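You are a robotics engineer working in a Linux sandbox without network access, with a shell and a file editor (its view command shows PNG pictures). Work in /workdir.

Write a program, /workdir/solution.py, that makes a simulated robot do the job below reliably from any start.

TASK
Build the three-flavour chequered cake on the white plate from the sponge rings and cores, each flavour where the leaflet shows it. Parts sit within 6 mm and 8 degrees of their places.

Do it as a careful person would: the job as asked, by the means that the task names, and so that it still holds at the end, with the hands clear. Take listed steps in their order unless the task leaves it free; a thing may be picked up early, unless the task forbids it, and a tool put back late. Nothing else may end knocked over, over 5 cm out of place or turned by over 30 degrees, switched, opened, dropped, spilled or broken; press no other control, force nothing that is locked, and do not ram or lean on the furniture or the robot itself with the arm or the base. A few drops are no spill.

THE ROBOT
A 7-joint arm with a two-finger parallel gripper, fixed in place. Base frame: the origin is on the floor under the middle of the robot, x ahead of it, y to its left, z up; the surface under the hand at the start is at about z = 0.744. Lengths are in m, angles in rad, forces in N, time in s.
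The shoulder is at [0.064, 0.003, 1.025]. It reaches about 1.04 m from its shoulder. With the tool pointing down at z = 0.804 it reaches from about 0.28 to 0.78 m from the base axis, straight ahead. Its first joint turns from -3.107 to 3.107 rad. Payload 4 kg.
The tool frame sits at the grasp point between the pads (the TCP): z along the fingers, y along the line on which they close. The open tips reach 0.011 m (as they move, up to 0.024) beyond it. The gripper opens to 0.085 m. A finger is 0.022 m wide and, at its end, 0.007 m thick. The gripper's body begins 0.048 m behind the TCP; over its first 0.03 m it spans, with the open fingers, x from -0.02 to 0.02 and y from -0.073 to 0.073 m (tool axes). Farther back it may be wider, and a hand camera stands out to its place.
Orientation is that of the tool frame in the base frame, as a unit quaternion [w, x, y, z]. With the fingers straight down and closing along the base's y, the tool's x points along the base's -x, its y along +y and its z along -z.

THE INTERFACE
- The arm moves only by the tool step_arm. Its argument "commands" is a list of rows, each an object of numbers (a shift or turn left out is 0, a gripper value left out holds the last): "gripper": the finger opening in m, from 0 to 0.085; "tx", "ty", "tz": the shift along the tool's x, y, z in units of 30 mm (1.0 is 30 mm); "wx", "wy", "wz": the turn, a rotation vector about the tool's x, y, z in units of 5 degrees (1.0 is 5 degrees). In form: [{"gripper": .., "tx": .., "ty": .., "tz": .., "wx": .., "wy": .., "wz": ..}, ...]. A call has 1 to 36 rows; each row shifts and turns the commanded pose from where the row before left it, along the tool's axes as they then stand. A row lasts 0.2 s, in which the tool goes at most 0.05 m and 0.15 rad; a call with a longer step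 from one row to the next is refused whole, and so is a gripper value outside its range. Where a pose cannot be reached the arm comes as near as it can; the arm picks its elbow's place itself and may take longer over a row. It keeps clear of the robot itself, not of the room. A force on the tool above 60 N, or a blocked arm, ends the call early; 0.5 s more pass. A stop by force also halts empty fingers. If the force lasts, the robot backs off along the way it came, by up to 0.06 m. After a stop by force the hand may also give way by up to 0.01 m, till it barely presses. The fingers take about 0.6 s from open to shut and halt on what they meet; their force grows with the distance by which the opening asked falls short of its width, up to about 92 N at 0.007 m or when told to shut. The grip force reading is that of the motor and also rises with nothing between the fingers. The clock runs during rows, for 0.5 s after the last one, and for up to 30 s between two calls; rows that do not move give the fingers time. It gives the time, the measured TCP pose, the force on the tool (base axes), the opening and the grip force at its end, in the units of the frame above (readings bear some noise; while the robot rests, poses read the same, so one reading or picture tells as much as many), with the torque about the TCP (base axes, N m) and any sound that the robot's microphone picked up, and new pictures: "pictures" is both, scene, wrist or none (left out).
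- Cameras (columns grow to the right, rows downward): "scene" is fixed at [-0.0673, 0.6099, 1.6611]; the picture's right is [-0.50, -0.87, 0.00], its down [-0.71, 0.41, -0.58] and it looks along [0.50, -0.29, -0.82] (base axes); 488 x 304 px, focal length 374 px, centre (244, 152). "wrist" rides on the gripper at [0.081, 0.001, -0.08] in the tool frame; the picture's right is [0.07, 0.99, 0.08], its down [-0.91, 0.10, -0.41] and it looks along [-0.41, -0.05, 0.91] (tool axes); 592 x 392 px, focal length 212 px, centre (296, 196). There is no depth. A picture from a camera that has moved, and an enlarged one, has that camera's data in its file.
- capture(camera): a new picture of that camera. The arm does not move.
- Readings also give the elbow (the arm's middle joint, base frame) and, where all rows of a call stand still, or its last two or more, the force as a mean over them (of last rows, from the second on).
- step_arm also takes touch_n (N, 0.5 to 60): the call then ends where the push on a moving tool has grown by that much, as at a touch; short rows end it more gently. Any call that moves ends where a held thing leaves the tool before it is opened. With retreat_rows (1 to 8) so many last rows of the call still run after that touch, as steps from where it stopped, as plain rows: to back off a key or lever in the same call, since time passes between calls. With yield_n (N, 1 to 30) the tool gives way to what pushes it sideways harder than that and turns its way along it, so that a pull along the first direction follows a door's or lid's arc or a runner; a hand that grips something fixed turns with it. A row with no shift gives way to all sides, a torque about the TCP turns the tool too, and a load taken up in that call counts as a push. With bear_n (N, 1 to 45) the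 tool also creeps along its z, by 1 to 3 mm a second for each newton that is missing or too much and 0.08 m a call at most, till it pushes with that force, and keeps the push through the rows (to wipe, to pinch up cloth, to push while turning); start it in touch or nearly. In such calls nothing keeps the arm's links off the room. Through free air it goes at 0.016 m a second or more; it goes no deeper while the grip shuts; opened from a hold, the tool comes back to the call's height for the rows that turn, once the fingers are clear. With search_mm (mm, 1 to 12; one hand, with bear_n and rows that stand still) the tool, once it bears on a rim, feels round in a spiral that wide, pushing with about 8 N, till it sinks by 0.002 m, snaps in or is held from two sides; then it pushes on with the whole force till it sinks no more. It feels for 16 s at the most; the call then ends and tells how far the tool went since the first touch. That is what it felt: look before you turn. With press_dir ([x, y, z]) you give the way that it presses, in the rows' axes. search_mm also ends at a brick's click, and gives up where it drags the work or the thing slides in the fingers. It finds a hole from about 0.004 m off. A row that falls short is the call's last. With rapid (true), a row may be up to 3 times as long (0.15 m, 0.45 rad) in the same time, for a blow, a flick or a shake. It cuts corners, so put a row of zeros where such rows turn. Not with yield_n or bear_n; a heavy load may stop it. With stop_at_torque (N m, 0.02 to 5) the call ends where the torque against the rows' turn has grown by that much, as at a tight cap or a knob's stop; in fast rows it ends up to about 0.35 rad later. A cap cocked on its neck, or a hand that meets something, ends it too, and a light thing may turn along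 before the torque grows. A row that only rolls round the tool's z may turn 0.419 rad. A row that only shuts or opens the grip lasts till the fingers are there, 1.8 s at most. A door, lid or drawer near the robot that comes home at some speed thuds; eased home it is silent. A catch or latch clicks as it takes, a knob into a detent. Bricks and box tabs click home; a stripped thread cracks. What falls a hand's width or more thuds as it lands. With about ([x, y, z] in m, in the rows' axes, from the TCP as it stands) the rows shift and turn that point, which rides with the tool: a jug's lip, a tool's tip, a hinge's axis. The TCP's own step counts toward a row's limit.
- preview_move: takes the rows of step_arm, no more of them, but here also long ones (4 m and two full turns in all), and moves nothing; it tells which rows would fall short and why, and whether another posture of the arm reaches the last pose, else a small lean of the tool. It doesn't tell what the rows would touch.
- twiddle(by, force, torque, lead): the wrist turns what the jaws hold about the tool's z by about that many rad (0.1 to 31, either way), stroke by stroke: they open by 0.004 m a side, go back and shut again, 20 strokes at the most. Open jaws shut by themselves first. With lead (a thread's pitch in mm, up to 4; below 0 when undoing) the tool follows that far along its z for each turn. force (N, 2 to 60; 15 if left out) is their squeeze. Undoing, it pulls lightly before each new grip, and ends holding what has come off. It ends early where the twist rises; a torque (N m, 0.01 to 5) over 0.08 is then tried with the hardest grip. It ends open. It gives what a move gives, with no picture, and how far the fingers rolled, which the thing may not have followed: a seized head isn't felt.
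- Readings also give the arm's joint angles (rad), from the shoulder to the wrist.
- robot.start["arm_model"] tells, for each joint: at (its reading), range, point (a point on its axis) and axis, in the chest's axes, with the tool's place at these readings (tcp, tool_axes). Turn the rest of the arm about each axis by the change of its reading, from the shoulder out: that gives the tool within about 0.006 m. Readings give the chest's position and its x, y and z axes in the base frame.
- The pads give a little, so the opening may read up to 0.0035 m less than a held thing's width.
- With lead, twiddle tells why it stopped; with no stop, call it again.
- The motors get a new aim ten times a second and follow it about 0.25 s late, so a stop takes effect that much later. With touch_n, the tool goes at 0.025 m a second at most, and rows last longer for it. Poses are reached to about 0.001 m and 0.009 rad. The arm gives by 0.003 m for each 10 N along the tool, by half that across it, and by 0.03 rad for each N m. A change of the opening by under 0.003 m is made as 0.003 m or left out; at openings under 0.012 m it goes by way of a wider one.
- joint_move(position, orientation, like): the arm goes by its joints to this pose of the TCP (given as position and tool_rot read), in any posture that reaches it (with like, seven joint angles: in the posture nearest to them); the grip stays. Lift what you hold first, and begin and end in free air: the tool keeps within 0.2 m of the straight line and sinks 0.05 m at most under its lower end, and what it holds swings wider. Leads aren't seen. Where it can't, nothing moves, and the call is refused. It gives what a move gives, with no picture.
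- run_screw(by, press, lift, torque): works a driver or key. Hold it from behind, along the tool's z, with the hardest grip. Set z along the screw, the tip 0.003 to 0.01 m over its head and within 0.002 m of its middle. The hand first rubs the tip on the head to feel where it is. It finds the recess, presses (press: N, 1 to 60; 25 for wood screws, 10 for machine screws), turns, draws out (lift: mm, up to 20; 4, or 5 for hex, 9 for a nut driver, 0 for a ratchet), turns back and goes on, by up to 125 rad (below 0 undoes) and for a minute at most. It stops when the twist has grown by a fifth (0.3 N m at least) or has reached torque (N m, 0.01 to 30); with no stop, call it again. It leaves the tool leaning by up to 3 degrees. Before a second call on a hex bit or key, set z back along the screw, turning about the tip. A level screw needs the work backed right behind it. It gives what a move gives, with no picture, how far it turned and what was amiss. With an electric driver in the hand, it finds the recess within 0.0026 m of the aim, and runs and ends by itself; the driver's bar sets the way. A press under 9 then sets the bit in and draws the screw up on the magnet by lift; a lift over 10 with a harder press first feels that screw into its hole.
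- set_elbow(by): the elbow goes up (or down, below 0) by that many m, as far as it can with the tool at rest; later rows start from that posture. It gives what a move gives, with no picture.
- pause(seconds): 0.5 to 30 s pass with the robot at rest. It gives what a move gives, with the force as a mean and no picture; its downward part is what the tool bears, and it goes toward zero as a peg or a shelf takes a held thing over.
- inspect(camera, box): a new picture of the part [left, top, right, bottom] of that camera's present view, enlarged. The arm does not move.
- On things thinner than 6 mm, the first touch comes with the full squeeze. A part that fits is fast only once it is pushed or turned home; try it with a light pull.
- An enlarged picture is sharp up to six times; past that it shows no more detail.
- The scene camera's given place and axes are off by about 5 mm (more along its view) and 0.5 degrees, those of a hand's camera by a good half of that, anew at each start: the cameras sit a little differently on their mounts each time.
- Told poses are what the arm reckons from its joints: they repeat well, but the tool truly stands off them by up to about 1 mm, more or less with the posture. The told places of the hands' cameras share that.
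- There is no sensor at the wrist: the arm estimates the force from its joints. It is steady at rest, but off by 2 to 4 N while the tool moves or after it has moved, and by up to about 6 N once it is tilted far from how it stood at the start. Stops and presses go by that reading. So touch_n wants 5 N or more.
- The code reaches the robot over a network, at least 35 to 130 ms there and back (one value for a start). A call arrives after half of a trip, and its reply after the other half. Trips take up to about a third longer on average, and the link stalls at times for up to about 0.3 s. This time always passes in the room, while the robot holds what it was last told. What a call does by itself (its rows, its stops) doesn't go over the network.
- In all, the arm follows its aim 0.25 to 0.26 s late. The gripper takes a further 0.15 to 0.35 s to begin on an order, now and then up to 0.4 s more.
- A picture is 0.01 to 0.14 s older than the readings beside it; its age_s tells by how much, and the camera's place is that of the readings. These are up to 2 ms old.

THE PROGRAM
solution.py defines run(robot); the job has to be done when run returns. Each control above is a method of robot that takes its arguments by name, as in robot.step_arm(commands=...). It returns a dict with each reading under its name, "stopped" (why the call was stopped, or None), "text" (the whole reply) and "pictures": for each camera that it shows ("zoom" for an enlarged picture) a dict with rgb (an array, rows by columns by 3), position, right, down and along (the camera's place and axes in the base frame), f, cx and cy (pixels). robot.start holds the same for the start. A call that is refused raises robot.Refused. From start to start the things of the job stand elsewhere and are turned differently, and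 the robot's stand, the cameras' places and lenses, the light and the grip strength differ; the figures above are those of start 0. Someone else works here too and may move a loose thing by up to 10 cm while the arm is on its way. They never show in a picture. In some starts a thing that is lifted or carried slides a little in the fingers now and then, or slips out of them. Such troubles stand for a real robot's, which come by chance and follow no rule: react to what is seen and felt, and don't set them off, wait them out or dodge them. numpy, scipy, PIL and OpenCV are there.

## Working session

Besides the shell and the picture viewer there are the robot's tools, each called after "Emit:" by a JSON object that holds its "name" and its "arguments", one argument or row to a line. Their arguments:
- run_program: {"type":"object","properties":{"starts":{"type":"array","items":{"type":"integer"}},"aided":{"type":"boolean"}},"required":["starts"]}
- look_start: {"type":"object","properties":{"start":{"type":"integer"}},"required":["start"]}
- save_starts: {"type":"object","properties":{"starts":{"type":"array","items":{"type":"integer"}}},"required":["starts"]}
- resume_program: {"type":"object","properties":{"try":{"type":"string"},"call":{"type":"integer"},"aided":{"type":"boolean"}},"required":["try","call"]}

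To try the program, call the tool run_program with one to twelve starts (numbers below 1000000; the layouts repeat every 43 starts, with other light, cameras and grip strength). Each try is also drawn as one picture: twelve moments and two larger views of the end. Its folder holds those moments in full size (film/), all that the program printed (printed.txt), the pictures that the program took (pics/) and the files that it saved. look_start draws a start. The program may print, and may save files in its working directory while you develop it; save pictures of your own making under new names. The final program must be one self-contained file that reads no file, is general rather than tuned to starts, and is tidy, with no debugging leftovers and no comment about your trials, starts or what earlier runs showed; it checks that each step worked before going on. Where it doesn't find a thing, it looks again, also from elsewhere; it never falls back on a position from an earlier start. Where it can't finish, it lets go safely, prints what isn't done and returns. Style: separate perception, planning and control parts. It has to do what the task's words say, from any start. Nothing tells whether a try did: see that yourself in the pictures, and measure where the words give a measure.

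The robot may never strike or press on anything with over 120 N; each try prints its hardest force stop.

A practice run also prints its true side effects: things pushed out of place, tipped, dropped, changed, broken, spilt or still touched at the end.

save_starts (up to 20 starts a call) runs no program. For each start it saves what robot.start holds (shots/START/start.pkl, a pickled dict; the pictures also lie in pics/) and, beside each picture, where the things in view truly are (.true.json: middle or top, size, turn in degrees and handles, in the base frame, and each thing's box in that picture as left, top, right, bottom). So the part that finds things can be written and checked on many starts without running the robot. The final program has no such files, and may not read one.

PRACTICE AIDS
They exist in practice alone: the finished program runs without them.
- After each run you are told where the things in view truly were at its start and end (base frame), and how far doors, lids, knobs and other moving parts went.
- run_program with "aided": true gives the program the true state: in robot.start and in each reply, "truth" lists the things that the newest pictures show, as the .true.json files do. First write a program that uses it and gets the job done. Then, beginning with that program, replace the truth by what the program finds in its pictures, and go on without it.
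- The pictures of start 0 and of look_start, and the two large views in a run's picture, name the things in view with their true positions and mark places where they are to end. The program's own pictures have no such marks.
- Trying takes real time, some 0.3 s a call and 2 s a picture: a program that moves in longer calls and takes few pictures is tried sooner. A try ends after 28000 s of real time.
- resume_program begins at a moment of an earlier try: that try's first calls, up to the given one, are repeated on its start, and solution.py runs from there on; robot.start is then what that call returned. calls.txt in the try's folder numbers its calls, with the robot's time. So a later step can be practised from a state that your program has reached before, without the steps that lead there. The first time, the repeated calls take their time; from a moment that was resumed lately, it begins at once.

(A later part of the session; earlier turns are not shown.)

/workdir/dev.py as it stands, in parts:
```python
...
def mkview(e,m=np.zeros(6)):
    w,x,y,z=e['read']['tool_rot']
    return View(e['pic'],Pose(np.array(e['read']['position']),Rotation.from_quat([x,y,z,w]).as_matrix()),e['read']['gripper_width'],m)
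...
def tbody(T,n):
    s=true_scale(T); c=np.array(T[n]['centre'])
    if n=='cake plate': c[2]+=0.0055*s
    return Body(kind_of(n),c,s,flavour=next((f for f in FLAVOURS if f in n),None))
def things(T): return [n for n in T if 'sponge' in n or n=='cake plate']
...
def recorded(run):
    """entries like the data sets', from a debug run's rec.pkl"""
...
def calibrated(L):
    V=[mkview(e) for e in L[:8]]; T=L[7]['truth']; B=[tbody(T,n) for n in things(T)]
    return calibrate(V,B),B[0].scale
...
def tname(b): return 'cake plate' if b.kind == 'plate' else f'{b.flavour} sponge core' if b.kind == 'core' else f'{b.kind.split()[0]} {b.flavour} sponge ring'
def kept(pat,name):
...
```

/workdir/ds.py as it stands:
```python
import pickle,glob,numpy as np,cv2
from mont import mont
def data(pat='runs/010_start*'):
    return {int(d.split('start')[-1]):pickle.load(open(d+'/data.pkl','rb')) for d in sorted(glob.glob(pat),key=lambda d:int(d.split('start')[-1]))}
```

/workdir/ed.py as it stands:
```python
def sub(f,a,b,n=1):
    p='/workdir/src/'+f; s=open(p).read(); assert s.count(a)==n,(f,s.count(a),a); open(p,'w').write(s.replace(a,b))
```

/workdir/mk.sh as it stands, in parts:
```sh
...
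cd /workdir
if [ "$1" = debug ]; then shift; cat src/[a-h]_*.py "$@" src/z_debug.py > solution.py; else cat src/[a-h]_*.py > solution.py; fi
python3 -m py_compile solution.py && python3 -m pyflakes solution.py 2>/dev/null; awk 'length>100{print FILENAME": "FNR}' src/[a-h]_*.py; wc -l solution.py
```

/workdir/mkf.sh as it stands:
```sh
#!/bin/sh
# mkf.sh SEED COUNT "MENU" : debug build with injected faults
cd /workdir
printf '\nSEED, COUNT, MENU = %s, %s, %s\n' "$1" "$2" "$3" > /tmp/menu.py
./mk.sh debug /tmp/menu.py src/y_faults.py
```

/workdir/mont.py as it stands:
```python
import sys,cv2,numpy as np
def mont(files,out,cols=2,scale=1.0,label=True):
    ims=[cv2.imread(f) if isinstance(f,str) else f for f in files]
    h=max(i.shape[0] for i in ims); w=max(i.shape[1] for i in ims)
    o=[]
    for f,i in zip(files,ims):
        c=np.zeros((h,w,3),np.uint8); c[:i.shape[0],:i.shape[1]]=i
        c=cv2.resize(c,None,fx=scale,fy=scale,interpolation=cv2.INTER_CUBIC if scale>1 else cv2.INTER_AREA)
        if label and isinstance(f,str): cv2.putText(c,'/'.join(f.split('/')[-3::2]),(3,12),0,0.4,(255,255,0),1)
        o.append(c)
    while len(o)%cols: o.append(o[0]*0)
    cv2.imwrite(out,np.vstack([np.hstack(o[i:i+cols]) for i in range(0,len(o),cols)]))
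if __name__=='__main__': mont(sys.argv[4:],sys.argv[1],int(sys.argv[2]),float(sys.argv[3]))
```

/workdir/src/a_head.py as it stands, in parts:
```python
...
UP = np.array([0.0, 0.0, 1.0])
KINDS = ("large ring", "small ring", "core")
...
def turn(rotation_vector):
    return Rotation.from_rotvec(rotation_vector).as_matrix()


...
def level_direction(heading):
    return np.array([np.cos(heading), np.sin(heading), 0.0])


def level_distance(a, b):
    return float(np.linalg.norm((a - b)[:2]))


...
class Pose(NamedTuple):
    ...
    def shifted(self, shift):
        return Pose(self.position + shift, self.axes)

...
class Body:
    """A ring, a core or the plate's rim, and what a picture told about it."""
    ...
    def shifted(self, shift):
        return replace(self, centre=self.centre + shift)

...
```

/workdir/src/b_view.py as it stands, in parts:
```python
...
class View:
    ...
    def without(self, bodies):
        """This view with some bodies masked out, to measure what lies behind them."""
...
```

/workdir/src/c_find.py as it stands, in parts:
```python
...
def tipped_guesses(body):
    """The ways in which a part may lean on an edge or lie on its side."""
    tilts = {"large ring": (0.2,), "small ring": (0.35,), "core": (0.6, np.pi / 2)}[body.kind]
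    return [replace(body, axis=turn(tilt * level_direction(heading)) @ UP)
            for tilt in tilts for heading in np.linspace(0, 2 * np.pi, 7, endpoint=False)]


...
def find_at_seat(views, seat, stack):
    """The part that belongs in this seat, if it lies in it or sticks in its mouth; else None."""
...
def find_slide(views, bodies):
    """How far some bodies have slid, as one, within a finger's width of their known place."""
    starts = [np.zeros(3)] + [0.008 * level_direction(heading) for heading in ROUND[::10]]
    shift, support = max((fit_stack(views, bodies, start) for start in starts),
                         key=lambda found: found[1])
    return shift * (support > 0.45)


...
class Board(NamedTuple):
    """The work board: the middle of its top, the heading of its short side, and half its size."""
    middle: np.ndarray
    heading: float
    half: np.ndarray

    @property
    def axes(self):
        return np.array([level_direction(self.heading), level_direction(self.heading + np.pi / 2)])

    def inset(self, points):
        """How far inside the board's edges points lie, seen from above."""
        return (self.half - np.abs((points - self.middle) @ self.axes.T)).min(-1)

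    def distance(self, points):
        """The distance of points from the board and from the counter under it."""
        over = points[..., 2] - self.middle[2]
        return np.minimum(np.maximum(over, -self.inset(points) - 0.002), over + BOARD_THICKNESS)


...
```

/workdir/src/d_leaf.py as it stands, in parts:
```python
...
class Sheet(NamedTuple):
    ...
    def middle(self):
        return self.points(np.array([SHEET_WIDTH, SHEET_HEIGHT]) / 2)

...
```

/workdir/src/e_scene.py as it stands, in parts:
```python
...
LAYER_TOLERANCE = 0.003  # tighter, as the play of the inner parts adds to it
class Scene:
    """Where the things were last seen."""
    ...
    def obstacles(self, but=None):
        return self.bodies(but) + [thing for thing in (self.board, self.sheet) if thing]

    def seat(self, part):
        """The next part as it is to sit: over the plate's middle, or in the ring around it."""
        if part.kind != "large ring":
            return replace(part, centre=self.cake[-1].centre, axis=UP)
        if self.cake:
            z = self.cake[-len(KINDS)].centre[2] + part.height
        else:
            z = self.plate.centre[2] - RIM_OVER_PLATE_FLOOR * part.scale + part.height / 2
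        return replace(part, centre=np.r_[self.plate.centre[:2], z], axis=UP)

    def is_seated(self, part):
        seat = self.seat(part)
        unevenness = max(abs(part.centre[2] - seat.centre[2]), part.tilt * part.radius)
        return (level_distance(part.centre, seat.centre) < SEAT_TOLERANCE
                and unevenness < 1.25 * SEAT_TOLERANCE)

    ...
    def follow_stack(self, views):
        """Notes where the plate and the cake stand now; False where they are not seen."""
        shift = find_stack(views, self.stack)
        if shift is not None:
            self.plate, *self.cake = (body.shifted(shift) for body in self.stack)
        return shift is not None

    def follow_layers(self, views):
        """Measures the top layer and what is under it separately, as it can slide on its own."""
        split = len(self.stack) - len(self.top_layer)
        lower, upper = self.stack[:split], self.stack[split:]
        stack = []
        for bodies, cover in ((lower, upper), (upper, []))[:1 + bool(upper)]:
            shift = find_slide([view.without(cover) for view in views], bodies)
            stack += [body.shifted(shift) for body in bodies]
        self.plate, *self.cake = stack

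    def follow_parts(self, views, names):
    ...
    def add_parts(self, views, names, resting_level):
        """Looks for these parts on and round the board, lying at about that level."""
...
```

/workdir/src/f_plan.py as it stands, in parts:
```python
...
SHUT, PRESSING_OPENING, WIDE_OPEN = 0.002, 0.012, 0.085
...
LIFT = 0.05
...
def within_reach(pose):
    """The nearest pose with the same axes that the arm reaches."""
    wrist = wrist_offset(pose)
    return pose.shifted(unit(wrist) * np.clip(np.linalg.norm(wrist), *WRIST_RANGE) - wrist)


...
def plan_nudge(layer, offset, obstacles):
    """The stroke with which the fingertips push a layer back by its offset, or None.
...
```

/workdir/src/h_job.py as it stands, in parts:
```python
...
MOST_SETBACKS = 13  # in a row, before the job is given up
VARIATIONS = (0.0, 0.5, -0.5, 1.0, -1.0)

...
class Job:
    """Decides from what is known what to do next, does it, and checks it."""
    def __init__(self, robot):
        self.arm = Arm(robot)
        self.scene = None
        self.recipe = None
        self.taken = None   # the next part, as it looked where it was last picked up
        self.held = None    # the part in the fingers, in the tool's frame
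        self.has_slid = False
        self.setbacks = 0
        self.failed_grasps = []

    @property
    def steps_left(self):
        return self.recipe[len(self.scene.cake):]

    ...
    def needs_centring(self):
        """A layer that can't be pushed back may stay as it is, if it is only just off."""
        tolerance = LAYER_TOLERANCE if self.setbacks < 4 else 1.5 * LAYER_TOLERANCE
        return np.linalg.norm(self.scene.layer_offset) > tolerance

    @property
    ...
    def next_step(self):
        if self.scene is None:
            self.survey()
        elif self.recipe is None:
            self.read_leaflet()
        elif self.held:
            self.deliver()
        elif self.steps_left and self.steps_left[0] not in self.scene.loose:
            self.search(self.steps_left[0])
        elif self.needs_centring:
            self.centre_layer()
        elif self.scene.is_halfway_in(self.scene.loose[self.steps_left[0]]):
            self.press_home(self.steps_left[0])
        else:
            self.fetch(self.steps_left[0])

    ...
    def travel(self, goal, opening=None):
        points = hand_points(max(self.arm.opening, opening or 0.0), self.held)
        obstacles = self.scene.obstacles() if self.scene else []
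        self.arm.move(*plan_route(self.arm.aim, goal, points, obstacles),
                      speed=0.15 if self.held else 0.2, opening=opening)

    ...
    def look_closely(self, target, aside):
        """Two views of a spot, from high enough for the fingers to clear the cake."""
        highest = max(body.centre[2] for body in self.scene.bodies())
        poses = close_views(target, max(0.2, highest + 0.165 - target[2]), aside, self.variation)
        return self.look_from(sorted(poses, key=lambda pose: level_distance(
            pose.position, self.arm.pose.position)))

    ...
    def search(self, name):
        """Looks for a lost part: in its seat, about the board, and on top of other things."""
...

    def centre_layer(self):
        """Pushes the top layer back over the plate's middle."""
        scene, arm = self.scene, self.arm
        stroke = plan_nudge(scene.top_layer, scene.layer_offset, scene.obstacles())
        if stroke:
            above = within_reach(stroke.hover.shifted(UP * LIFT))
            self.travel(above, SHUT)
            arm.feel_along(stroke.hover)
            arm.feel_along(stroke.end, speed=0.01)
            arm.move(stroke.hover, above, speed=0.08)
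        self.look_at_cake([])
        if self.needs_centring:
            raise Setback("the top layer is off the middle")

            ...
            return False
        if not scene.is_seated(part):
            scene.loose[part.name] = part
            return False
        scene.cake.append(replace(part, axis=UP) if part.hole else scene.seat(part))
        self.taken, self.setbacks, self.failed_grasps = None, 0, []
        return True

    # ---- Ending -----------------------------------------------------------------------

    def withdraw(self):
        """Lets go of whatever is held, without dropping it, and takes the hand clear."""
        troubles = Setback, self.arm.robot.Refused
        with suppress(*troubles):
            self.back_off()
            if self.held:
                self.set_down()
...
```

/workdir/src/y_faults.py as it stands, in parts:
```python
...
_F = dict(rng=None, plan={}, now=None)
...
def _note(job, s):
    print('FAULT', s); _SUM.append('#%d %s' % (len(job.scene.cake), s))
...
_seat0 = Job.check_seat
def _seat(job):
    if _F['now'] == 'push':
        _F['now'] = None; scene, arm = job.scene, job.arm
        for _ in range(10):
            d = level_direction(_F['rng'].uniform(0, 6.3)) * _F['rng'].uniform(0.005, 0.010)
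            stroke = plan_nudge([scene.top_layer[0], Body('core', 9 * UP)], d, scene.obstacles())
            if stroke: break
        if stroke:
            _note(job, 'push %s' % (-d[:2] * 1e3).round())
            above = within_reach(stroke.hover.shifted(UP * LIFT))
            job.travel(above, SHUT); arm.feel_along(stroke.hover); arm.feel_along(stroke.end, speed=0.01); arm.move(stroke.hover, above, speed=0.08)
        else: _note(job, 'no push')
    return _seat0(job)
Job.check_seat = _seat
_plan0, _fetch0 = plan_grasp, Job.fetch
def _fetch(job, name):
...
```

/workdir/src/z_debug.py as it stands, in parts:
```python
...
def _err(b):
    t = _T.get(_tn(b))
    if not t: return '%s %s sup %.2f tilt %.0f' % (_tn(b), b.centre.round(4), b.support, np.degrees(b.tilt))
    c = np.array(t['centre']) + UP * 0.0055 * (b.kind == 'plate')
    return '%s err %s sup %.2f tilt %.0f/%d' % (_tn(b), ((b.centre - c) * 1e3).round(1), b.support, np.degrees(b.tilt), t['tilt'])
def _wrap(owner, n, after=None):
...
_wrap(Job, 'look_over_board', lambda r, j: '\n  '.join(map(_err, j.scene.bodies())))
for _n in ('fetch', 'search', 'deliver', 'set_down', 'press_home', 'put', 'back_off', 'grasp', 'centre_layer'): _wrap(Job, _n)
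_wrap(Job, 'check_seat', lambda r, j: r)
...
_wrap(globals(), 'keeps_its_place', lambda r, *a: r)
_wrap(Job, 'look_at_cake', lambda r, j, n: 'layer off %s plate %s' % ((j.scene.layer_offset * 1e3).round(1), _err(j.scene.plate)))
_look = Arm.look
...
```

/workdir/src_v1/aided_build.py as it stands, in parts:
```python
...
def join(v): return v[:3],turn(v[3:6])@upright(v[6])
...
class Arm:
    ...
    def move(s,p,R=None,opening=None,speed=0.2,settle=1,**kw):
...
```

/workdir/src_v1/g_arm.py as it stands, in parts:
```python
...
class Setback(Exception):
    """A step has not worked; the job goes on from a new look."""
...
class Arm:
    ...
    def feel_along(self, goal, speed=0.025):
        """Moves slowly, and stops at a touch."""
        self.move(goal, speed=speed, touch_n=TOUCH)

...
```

View /workdir/v/k181.png

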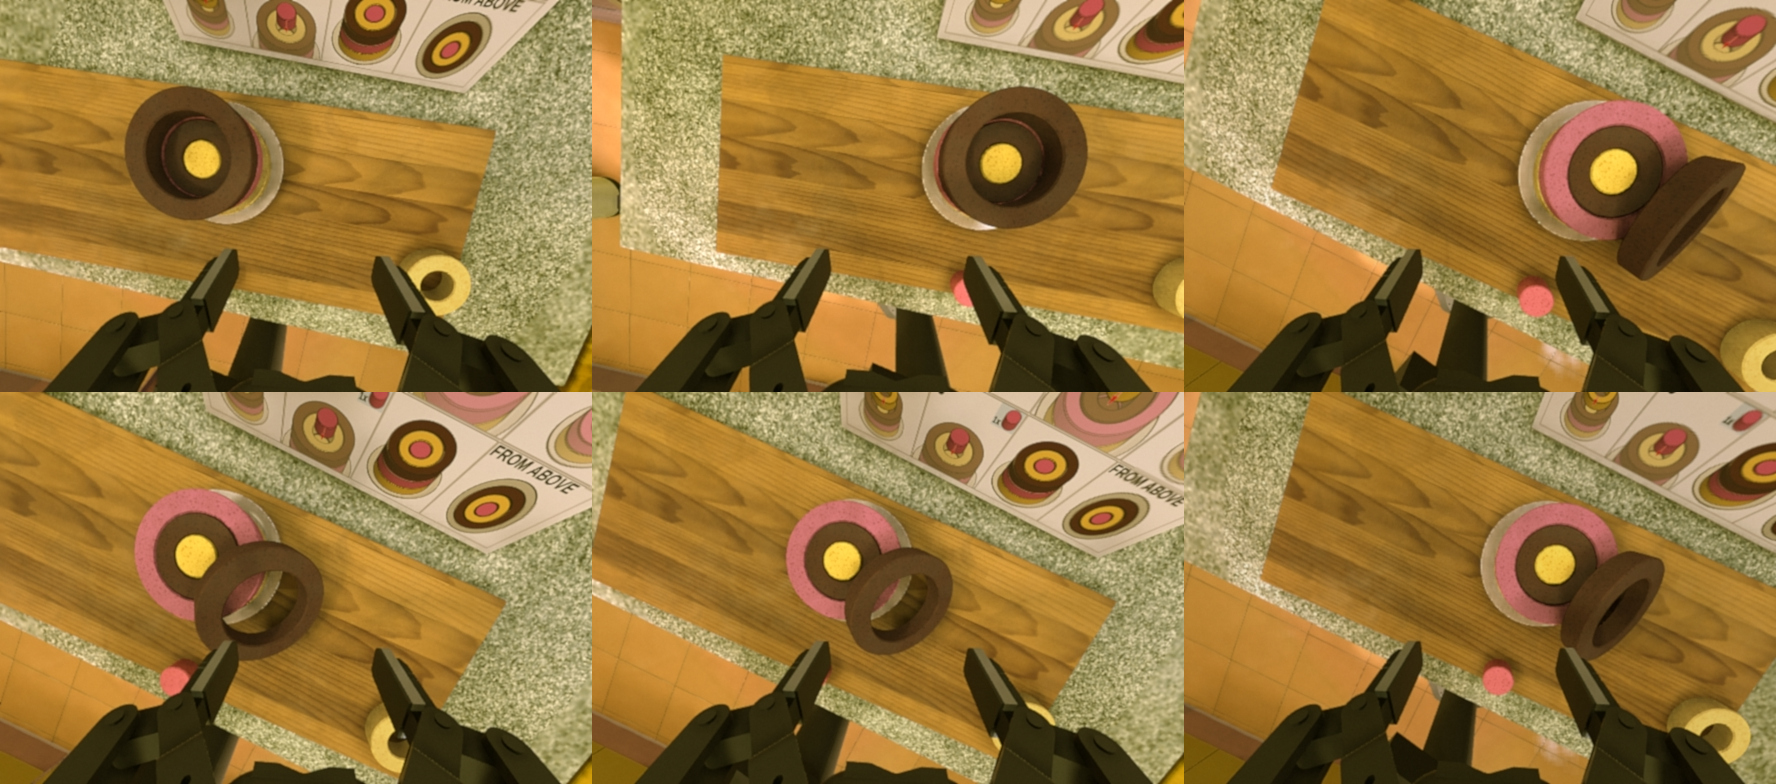

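```bash
cd /workdir && export OMP_NUM_THREADS=1 OPENBLAS_NUM_THREADS=1; rm -rf src_v2; cp -r src src_v2; python3 - <<'E'
from ed import sub
sub('e_scene.py','''    @property
    def top_layer(self):
        return self.cake[(len(self.cake) - 1) // len(KINDS) * len(KINDS):]

    @property
    def layer_offset(self):
        """How far the top layer lies off the plate's middle."""
        return ((self.top_layer or [self.plate])[0].centre - self.plate.centre) * [1, 1, 0]
''','''    @property
    def layers(self):
        return [self.cake[first:first + len(KINDS)]
                for first in range(0, len(self.cake), len(KINDS))]
''')
sub('e_scene.py','''    def seat(self, part):''','''    def offset(self, layer):
        """How far a layer lies off the plate's middle."""
        return (layer[0].centre - self.plate.centre) * [1, 1, 0]

    def slid_layers(self, tolerance=LAYER_TOLERANCE):
        return [layer for layer in self.layers if np.linalg.norm(self.offset(layer)) > tolerance]

    def seat(self, part):''')
sub('e_scene.py','''    def follow_layers(self, views):
        """Measures the top layer and what is under it separately, as it can slide on its own."""
        split = len(self.stack) - len(self.top_layer)
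        lower, upper = self.stack[:split], self.stack[split:]
        stack = []
        for bodies, cover in ((lower, upper), (upper, []))[:1 + bool(upper)]:
            shift = find_slide([view.without(cover) for view in views], bodies)
            stack += [body.shifted(shift) for body in bodies]
        self.plate, *self.cake = stack
''','''    def follow_layers(self, views, upper_layers):
        """Measures each of these layers on its own, and what is under them as one."""
        base = [body for body in self.stack if not any(body in layer for layer in upper_layers)]
        stack = []
        for bodies in reversed([base] + upper_layers):
            shift = find_slide([view.without(stack) for view in views], bodies)
            stack = [body.shifted(shift) for body in bodies] + stack
        self.plate, *self.cake = stack
''')
sub('h_job.py','''VARIATIONS = (''','''MOST_CENTRINGS = 6  # after each part
VARIATIONS = (''')
sub('h_job.py','''        self.setbacks = 0
        self.failed_grasps = []
''','''        self.setbacks = 0
        self.centrings = 0
        self.failed_grasps = []
''')
sub('h_job.py','''        """A layer that can't be pushed back may stay as it is, if it is only just off."""
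        tolerance = LAYER_TOLERANCE if self.setbacks < 4 else 1.5 * LAYER_TOLERANCE
        return np.linalg.norm(self.scene.layer_offset) > tolerance
''','''        """Layers are left alone while a part that isn't seated may lie on them."""
        return not self.taken and self.centrings < MOST_CENTRINGS and self.scene.slid_layers()
''')
sub('h_job.py','''        elif self.steps_left and self.steps_left[0] not in self.scene.loose:
            self.search(self.steps_left[0])
        elif self.needs_centring:
            self.centre_layer()
''','''        elif self.steps_left and self.steps_left[0] not in self.scene.loose:
            self.search(self.steps_left[0])
        elif self.needs_centring:
            self.centre_layers()
''')
s=open('src/h_job.py').read()
a=s.index('    def centre_layer(self):'); b=s.index('    # ---- Ending')
s=s[:a]+'''    # ---- Checking the cake ------------------------------------------------------------

    def check_seat(self):
        """Whether the part that was taken last sits in its place; if so, it joins the cake."""
        scene = self.scene
        views = self.look_closely(scene.seat(self.taken).centre, aside=0.12)
        uncovered = [view.without([scene.seat(self.taken)]) for view in views]
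        scene.follow_stack(uncovered)
        scene.follow_layers(uncovered, scene.layers[-1:])
        part = find_at_seat(views, scene.seat(self.taken), scene.stack)
        if part is None:
            return False
        if not scene.is_seated(part):
            scene.loose[part.name] = part
            return False
        scene.cake.append(replace(part, axis=UP) if part.hole else scene.seat(part))
        self.taken, self.setbacks, self.centrings, self.failed_grasps = None, 0, 0, []
        return True

    def centre_layers(self):
        """Measures all layers by their walls, and pushes back the lowest one that has slid."""
        scene = self.scene
        self.centrings += 1
        views = self.look_closely(scene.cake[-1].centre, aside=0.19)
        scene.follow_stack(views)
        scene.follow_layers(views, scene.layers)
        if self.needs_centring:
            self.nudge(scene.slid_layers()[0])

    def nudge(self, layer):
        stroke = plan_nudge(layer, self.scene.offset(layer), self.scene.obstacles())
        if stroke is None:
            raise Setback("the fingers can't get at a layer that has slid")
        depth = self.scene.cake[-1].centre[2] - layer[0].centre[2]
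        above = within_reach(stroke.hover.shifted(UP * (depth + LIFT)))
        self.travel(above, SHUT)
        self.arm.feel_along(stroke.hover)
        self.arm.feel_along(stroke.end, speed=0.01)
        self.arm.move(stroke.hover, above, speed=0.08)

'''+s[b:]
open('src/h_job.py','w').write(s)
sub('h_job.py','''        if self.needs_centring:
            return "Not done: the top layer lies off the plate's middle."''','''        if self.scene.slid_layers(1.5 * LAYER_TOLERANCE):
            return "Not done: a layer lies off the plate's middle."''')
sub('c_find.py','''    """The ways in which a part may lean on an edge or lie on its side."""
    tilts = {"large ring": (0.2,), "small ring": (0.35,), "core": (0.6, np.pi / 2)}[body.kind]
    return [replace(body, axis=turn(tilt * level_direction(heading)) @ UP)
            for tilt in tilts for heading in np.linspace(0, 2 * np.pi, 7, endpoint=False)]''','''    """The ways in which a part may lean on an edge or on the cake, or lie on its side."""
    tilts = {"large ring": (0.2, 0.6), "small ring": (0.35, 0.8), "core": (0.6, np.pi / 2)}
    return [replace(body, axis=turn(tilt * level_direction(heading)) @ UP)
            for tilt in tilts[body.kind] for heading in np.arange(7) * 2 * np.pi / 7]''')
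# debug helpers
sub('z_debug.py',"'grasp', 'centre_layer'):","'grasp', 'nudge'):")
sub('z_debug.py',"""_wrap(Job, 'look_at_cake', lambda r, j, n: 'layer off %s plate %s' % ((j.scene.layer_offset * 1e3).round(1), _err(j.scene.plate)))""",
"""_wrap(Scene, 'follow_layers', lambda r, s, v, u: '%d: ' % len(u) + ' | '.join('off %s %s' % ((s.offset(l) * 1e3)[:2].round(1), _err(l[0]).split('ring ')[1].split(' sup')[0]) for l in s.layers) + ' | ' + _err(s.plate).split(' sup')[0])
_nudge0 = Job.nudge
def _ndg(j, l): _SUM.append('n%d:%.1f' % (j.scene.cake.index(l[0]) // 3, 1e3 * np.linalg.norm(j.scene.offset(l)))); _nudge0(j, l)
Job.nudge = _ndg""")
s=open('src/y_faults.py').read()
a=s.index('def _seat(job):'); b=s.index('Job.check_seat = _seat')
s=s[:a]+'''def _seat(job):
    if _F['now'] == 'push' and job.scene.cake:
        _F['now'] = None; scene, arm = job.scene, job.arm
        k = max(0, len(scene.layers) - 1 - int(_F['rng'].random() < (0.7 if len(scene.layers) == 3 else 0.3))); layer = scene.layers[k]
        for _ in range(10):
            d = level_direction(_F['rng'].uniform(0, 6.3)) * _F['rng'].uniform(0.005, 0.010 if k else 0.007)
            stroke = plan_nudge([layer[0], Body('core', 9 * UP)], d, scene.obstacles())
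            if stroke: break
        if stroke:
            _note(job, 'push L%d %s' % (k, (-d[:2] * 1e3).round()))
            above = within_reach(stroke.hover.shifted(UP * 0.08))
            job.travel(above, SHUT); arm.feel_along(stroke.hover); arm.feel_along(stroke.end, speed=0.01); arm.move(stroke.hover, above, speed=0.08)
        else: _note(job, 'no push')
    return _seat0(job)
'''+s[b:]
open('src/y_faults.py','w').write(s)
E
./mk.sh; python3 unused.py; grep -n "> look_over_board" -A7 runs/037_start181/printed.txt | grep pic | awk '{print $3}' | tr '\n' ' '; cat > t36.py <<'E'
from dev import *
import dev,re
run='runs/037_start181'
L=recorded(run); m,s=calibrated(L); D={e['tag']:e for e in L}
txt=open(run+'/printed.txt').read()
for blk in txt.split('> look_over_board')[1:]:
    tags=[int(x) for x in re.findall(r'pic (\d+)',blk)[:3]]
    V=[mkview(D[t],m) for t in tags]; T=D[tags[-1]]['truth']
    sc=Scene(tbody(T,'cake plate')); 
    for n in things(T):
        b=tbody(T,n)
        if b.kind=='plate' or b.name==('large ring','cocoa'): continue
        if level_distance(b.centre,sc.plate.centre)<.02: sc.cake.append(b)
        else: sc.loose[b.name]=b
    name=('large ring','cocoa'); t0=time.time()
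    for level in np.arange(sc.board_level, max(b.centre[2]+b.height for b in sc.bodies()), .015):
        if name not in sc.loose: sc.add_parts(V,[name],level); lv=level
    p=sc.loose.get(name); print(tags,'%.1fs'%(time.time()-t0),p and (round(lv-sc.board_level,3),((p.centre-T[tname(p)]['centre'])*1e3).round(1),round(np.degrees(p.tilt)),round(p.support,2)))
E
python3 t36.py
```

```text
1775 solution.py
unused ['__init__', 'run']
unused attrs []
undefined {'reason', 'setback'}
257 259 261 268 270 272 279 281 283 290 292 294 303 305 307 314 316 318 325 327 329 336 338 340 [257, 259, 261] 9.8s None
[268, 270, 272] 16.6s (np.float64(0.06), array([ 0.1, -0.9,  0.8]), 38, 0.77)
[279, 281, 283] 11.0s (np.float64(0.06), array([ 0.3, -0.8,  0.5]), 38, 0.74)
[290, 292, 294] 11.4s None
[303, 305, 307] 6.6s (np.float64(0.06), array([ 0.3, -0.8,  0.4]), 38, 0.72)
[314, 316, 318] 11.5s None
[325, 327, 329] 15.0s (np.float64(0.06), array([ 0.2, -0.9,  0.4]), 38, 0.78)
[336, 338, 340] 12.9s (np.float64(0.06), array([ 0.4, -1. ,  0.1]), 38, 0.74)
```

```bash
cd /workdir && export OMP_NUM_THREADS=1 OPENBLAS_NUM_THREADS=1; cat > t37.py <<'E'
from dev import *
n=0; t0=time.time()
for d,V,args,T in kept(sys.argv[1],'find_at_seat'):
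    seat,stack=args[0][0],args[1]; p=find_at_seat(V,seat,stack); t=T[tname(seat)]; n+=1
    off=np.linalg.norm(np.subtract(t['centre'],seat.centre))
    ok=p is not None and level_distance(p.centre,seat.centre)<.004 and max(abs(p.centre[2]-seat.centre[2]),p.tilt*p.radius)<.005
    if ok!=(off<.004): print(d,V[0].tag,tname(seat),'true off %.1f'%(off*1e3),p and (((p.centre-seat.centre)*1e3).round(1),round(p.support,2),round(np.degrees(p.tilt))))
print(n,(time.time()-t0)/n)
E
(python3 t37.py 'runs/036_*' > /tmp/a0 & python3 t37.py 'runs/035_*' > /tmp/a1; wait); cat /tmp/a0 /tmp/a1; ./mkf.sh 7 4 "[['push'],['push','offset'],['offset','push','push','lift','slide']]"
```

```text
109 1.5665324981059503
106 1.5542765698342953
1937 solution.py
```

Emit:
{"name": "run_program", "arguments": {
  "starts": [826957,607,17,28,133,197],
  "aided": true
}}

```text
start 826957: the program ran to its end; ended at 730 s after 443 calls; force stops 0; side effects: none; picture: runs/038_start826957/film.png
truly, at the start (base frame, m): cake plate middle [0.635, 0.124, 0.769], turned -97.0 degrees; large cocoa sponge ring middle [0.713, 0.354, 0.775], turned 174.0 degrees; small lemon sponge ring middle [0.428, -0.047, 0.775], turned 170.0 degrees; cherry sponge core middle [0.483, 0.085, 0.775], turned -64.0 degrees; large lemon sponge ring middle [0.508, 0.444, 0.775], turned 53.0 degrees; small cherry sponge ring middle [0.405, -0.172, 0.775], turned 168.0 degrees; cocoa sponge core middle [0.449, 0.213, 0.775], turned 138.0 degrees; large cherry sponge ring middle [0.655, -0.099, 0.775], turned -64.0 degrees; small cocoa sponge ring middle [0.455, 0.321, 0.775], turned 97.0 degrees; lemon sponge core middle [0.628, -0.227, 0.775], turned -93.0 degrees; olive work board middle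 [0.588, 0.139, 0.753], turned -96.0 degrees
truly, at the end (base frame, m): cake plate middle [0.635, 0.124, 0.769], turned -97.0 degrees; large cocoa sponge ring middle [0.635, 0.124, 0.784], turned 158.0 degrees; large lemon sponge ring middle [0.635, 0.124, 0.811], turned 19.0 degrees; large cherry sponge ring middle [0.633, 0.124, 0.837], turned -42.0 degrees; small cocoa sponge ring middle [0.633, 0.124, 0.837], turned 71.0 degrees; lemon sponge core middle [0.632, 0.124, 0.837], turned -60.0 degrees; olive work board middle [0.588, 0.139, 0.753], turned -96.0 degrees
                                                                                                                                                                                                                                                                                                                                                                                                                                                                                                                                                                                                                                                                                                                                                                                                                                                                                                                                                                                                                                                                                                                                                                                                                                                                                                                                                                                                                                                                                                                                                                                                                                                                                                                                                                                                                                                                                        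                                                                                                                                                            
SUM 730s cpu 45 real 716 #1 push L0 [-6.  1.] | n0:6.9 | n0:4.2 | n0:4.0 | n0:3.5 | n0:3.6 | n0:3.4 | #3 push L0 [2. 5.] | !318 the lemon large ring does not sit in its place | n0:4.0 | n1:4.2 | #6 push L1 [ 6. -6.] | !505 the cherry large ring does not sit in its place | n1:8.1 | n2:9.7 | !648 the lemon core needs another grip | !677 the lemon core needs another grip | !702 stopped in row 11: the force on the tool changed by as much as was ask | The cake is built. co,le,ch,le,ch,co,ch,co,le | TRUE xy<=3.0 z<=0.5 tilt<=0

start 607: the program ran to its end; ended at 536 s after 325 calls; force stops 0; side effects: none; picture: runs/038_start607/film.png
truly, at the start (base frame, m): cake plate middle [0.637, -0.088, 0.758], turned -97.0 degrees; large cherry sponge ring middle [0.509, 0.279, 0.759], turned -154.0 degrees; small lemon sponge ring middle [0.508, -0.294, 0.763], turned 36.0 degrees; cocoa sponge core middle [0.445, -0.045, 0.756], turned -149.0 degrees; large lemon sponge ring middle [0.714, 0.081, 0.763], turned 171.0 degrees; small cocoa sponge ring middle [0.528, -0.464, 0.757], turned -21.0 degrees; cherry sponge core middle [0.482, -0.162, 0.763], turned 55.0 degrees; large cocoa sponge ring middle [0.672, -0.273, 0.763], turned 179.0 degrees; small cherry sponge ring middle [0.53, 0.08, 0.763], turned -102.0 degrees; lemon sponge core middle [0.445, -0.372, 0.763], turned -54.0 degrees; olive work board middle [0.602, -0.081, 0.742], turned -95.0 degrees
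truly, at the end (base frame, m): cake plate middle [0.637, -0.088, 0.758], turned -97.0 degrees; large cherry sponge ring middle [0.637, -0.088, 0.773], turned 174.0 degrees; large lemon sponge ring middle [0.637, -0.088, 0.799], turned 155.0 degrees; large cocoa sponge ring middle [0.635, -0.085, 0.826], turned -166.0 degrees; small cherry sponge ring middle [0.636, -0.086, 0.826], turned -119.0 degrees; lemon sponge core middle [0.635, -0.087, 0.826], turned -19.0 degrees; olive work board middle [0.602, -0.081, 0.742], turned -95.0 degrees
                                                                                                                                                                                                                                                                                                                                                                                                                                                                                                                                                                                                                                                                                                                                                                                                                                                                                                                                                                                                                                                                                                                                                                                                                                                                                                                                                                                                                                                                                                                                                                                                                                                                                                                                                                                                                                                                                                                         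                                                                                                                                                                                                                                                    
SUM 536s cpu 43 real 519 la t10 p5 | co t31 p15 | #2 offset [-6. -5.] | !166 stopped in row 8: the force on the tool changed by as much as was aske | !179 the cocoa core needs another grip | #3 push L0 [-5.  3.] | !254 the lemon large ring does not sit in its place | n0:5.0 | n1:4.1 | sm t14 p5 | #7 push L2 [-3.  8.] | n2:7.5 | The cake is built. ch,le,co,le,co,ch,co,ch,le | TRUE xy<=3.6 z<=0.5 tilt<=0

start 17: the program ran to its end; ended at 592 s after 359 calls; force stops 0; side effects: none; picture: runs/038_start17/film.png
truly, at the start (base frame, m): cake plate middle [0.731, -0.082, 0.775], turned -87.0 degrees; large lemon sponge ring middle [0.805, 0.153, 0.78], turned -108.0 degrees; small cherry sponge ring middle [0.608, 0.087, 0.78], turned -60.0 degrees; cocoa sponge core middle [0.573, -0.068, 0.78], turned -122.0 degrees; large cherry sponge ring middle [0.72, -0.283, 0.78], turned -141.0 degrees; small cocoa sponge ring middle [0.546, -0.189, 0.78], turned -171.0 degrees; lemon sponge core middle [0.596, -0.01, 0.78], turned 79.0 degrees; large cocoa sponge ring middle [0.586, 0.248, 0.78], turned -88.0 degrees; small lemon sponge ring middle [0.482, -0.341, 0.78], turned 55.0 degrees; cherry sponge core middle [0.698, -0.444, 0.78], turned -175.0 degrees
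truly, at the end (base frame, m): cake plate middle [0.731, -0.082, 0.775], turned -87.0 degrees; large lemon sponge ring middle [0.729, -0.082, 0.789], turned -126.0 degrees; large cherry sponge ring middle [0.729, -0.082, 0.814], turned -125.0 degrees; large cocoa sponge ring middle [0.73, -0.081, 0.839], turned -120.0 degrees; small lemon sponge ring middle [0.729, -0.081, 0.839], turned 68.0 degrees; cherry sponge core middle [0.73, -0.08, 0.839], turned 173.0 degrees; olive work board middle [0.676, -0.065, 0.759], turned -99.0 degrees
                                                                                                                                                                                                                                                                                                                                                                                                                                                                                                                                                                                                                                                                                                                                                                                                                                                                                                                                                                                                                                                                                                                                                                                                                                                                                                                                                                                                                                                                                                                                                                                                                                                                                                                                                                                                                                                                                                                            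                                                                                                                                                                                                                                                     
SUM 592s cpu 49 real 560 #1 offset [ 5. -0.] | n0:3.4 | n0:3.5 | n0:3.3 | n0:3.1 | n0:3.1 | n0:3.4 | #6 push L1 [ 6. -0.] | !404 the cocoa large ring does not sit in its place | n1:4.6 | n2:9.6 | !493 the lemon small ring is not where it was | co t0 p15 | #8 slide [ 5. -4.  3.] 9 | !553 a pose was out of reach | co t0 p20 | The cake is built. le,ch,co,ch,co,le,co,le,ch | TRUE xy<=2.2 z<=0.5 tilt<=0

start 28: the program ran to its end; ended at 548 s after 346 calls; force stops 0; side effects: none; picture: runs/038_start28/film.png
truly, at the start (base frame, m): cake plate middle [0.597, 0.29, 0.76], turned -94.0 degrees; large lemon sponge ring middle [0.603, 0.463, 0.766], turned -20.0 degrees; small cocoa sponge ring middle [0.426, 0.424, 0.766], turned 17.0 degrees; cherry sponge core middle [0.64, -0.066, 0.766], turned 96.0 degrees; large cocoa sponge ring middle [0.609, 0.097, 0.766], turned -144.0 degrees; small cherry sponge ring middle [0.471, -0.075, 0.766], turned -133.0 degrees; lemon sponge core middle [0.446, 0.336, 0.766], turned -92.0 degrees; large cherry sponge ring middle [0.363, 0.592, 0.766], turned 78.0 degrees; small lemon sponge ring middle [0.412, 0.087, 0.766], turned 60.0 degrees; cocoa sponge core middle [0.482, 0.211, 0.766], turned -113.0 degrees
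truly, at the end (base frame, m): cake plate middle [0.597, 0.29, 0.76], turned -94.0 degrees; large lemon sponge ring middle [0.598, 0.291, 0.774], turned -31.0 degrees; large cocoa sponge ring middle [0.598, 0.288, 0.799], turned -126.0 degrees; large cherry sponge ring middle [0.597, 0.29, 0.823], turned 44.0 degrees; small lemon sponge ring middle [0.598, 0.29, 0.823], turned 74.0 degrees; cocoa sponge core middle [0.597, 0.289, 0.823], turned -111.0 degrees
                                                                                                                                                                                                                                                                                                                                                                                                                                                                                                                                                                                                                                                                                                                                                                                                                                                                                                                                                                                                                                                                                                                                                                                                                                                                                                                                                                                                                                                                                                                                                                                                                                                                                                                                                                                                                                                                                                                                                                                                            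                                                                                                              
SUM 548s cpu 31 real 488 #1 offset [5. 5.] | !108 stopped in row 8: the force on the tool changed by as much as was aske | n0:3.9 | n0:3.9 | n0:3.9 | n0:3.8 | n0:3.8 | #2 lift | !232 left | !236 the cherry core is not in the fingers | !252 stopped in row 1: the held thing left the tool;  | n0:3.7 | !332 the cherry small ring is not where it was | #4 push L1 [-2. -6.] | n0:3.6 | The cake is built. le,co,ch,co,ch,le,ch,le,co | TRUE xy<=2.2 z<=0.6 tilt<=0

start 133: the program ran to its end; ended at 532 s after 319 calls; force stops 0; side effects: none; picture: runs/038_start133/film.png
truly, at the start (base frame, m): cake plate middle [0.559, -0.12, 0.754], turned -97.0 degrees; large lemon sponge ring middle [0.541, 0.221, 0.759], turned 23.0 degrees; small cherry sponge ring middle [0.426, 0.039, 0.759], turned -162.0 degrees; cocoa sponge core middle [0.458, -0.054, 0.759], turned -96.0 degrees; large cherry sponge ring middle [0.576, -0.279, 0.759], turned 132.0 degrees; small cocoa sponge ring middle [0.417, -0.438, 0.759], turned -155.0 degrees; lemon sponge core middle [0.594, -0.515, 0.742], turned 164.0 degrees; large cocoa sponge ring middle [0.635, 0.067, 0.759], turned -87.0 degrees; small lemon sponge ring middle [0.392, -0.224, 0.759], turned -113.0 degrees; cherry sponge core middle [0.421, -0.139, 0.759], turned -88.0 degrees; olive work board middle [0.535, -0.106, 0.739], turned -104.0 degrees
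truly, at the end (base frame, m): cake plate middle [0.559, -0.12, 0.754], turned -97.0 degrees; large lemon sponge ring middle [0.558, -0.118, 0.768], turned -15.0 degrees; large cherry sponge ring middle [0.559, -0.121, 0.791], turned 151.0 degrees; large cocoa sponge ring middle [0.557, -0.121, 0.815], turned -109.0 degrees; small lemon sponge ring middle [0.558, -0.122, 0.815], turned -90.0 degrees; cherry sponge core middle [0.557, -0.121, 0.815], turned -80.0 degrees; olive work board middle [0.535, -0.106, 0.739], turned -104.0 degrees
                                                                                                                                                                                                                                                                                                                                                                                                                                                                                                                                                                                                                                                                                                                                                                                                                                                                                                                                                                                                                                                                                                                                                                                                                                                                                                                                                                                                                                                                                                                                                                                                                                                                                                                                                                                                                                                                                                                          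                                                                                                                                                                                                                      
SUM 532s cpu 33 real 542 #2 push L0 [-4. -5.] | n0:4.6 | #4 offset [-3.  7.] | !250 stopped in row 8: the force on the tool changed by as much as was aske | !257 stopped in row 7: the force on the tool changed by as much as was aske | #6 push L1 [6. 5.] | !354 the cocoa large ring does not sit in its place | n1:8.3 | n2:6.1 | #7 offset [ 1. -7.] | n1:5.3 | The cake is built. le,ch,co,ch,co,le,co,le,ch | TRUE xy<=2.2 z<=0.5 tilt<=0

start 197: the program ran to its end; ended at 702 s after 413 calls; force stops 0; side effects: none; picture: runs/038_start197/film.png
truly, at the start (base frame, m): cake plate middle [0.642, 0.214, 0.766], turned -166.0 degrees; large cocoa sponge ring middle [0.648, 0.479, 0.771], turned 177.0 degrees; small lemon sponge ring middle [0.408, 0.063, 0.771], turned -160.0 degrees; cherry sponge core middle [0.551, 0.097, 0.771], turned 20.0 degrees; large lemon sponge ring middle [0.685, -0.045, 0.771], turned 48.0 degrees; small cherry sponge ring middle [0.474, 0.347, 0.771], turned -156.0 degrees; cocoa sponge core middle [0.404, 0.267, 0.771], turned -103.0 degrees; large cherry sponge ring middle [0.396, 0.491, 0.771], turned -158.0 degrees; small cocoa sponge ring middle [0.418, -0.067, 0.771], turned 153.0 degrees; lemon sponge core middle [0.564, -0.109, 0.771], turned -62.0 degrees; olive work board middle [0.551, 0.224, 0.749], turned -89.0 degrees
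truly, at the end (base frame, m): cake plate middle [0.642, 0.214, 0.766], turned -166.0 degrees; large cocoa sponge ring middle [0.64, 0.214, 0.781], turned 158.0 degrees; large lemon sponge ring middle [0.643, 0.213, 0.807], turned 71.0 degrees; large cherry sponge ring middle [0.644, 0.214, 0.834], turned 166.0 degrees; small cocoa sponge ring middle [0.645, 0.214, 0.834], turned -176.0 degrees; lemon sponge core middle [0.646, 0.214, 0.833], turned -30.0 degrees; olive work board middle [0.551, 0.224, 0.749], turned -89.0 degrees
                                                                                                                                                                                                                                                                                                                                                                                                                                                                                                                                                                                                                                                                                                                                                                                                                                                                                                                                                                                                                                                                                                                                                                                                                                                                                                                                                                                                                                                                                                                                                                                                                                                                                                                                                                                                                                                                                                                                   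                                                                                                                                                                                                                      
SUM 702s cpu 47 real 653 #1 offset [7. 1.] | !110 stopped in row 8: the force on the tool changed by as much as was aske | n0:3.7 | n0:3.8 | n0:3.5 | n0:3.5 | n0:3.1 | n0:3.1 | #4 push L1 [7. 4.] | n1:9.6 | n1:3.5 | n1:3.4 | n1:3.4 | n1:3.4 | n1:3.4 | #6 push L1 [-9. -3.] | !522 the cherry large ring does not sit in its place | n1:10.7 | n2:12.4 | The cake is built. co,le,ch,le,ch,co,ch,co,le | TRUE xy<=4.0 z<=0.8 tilt<=0
```

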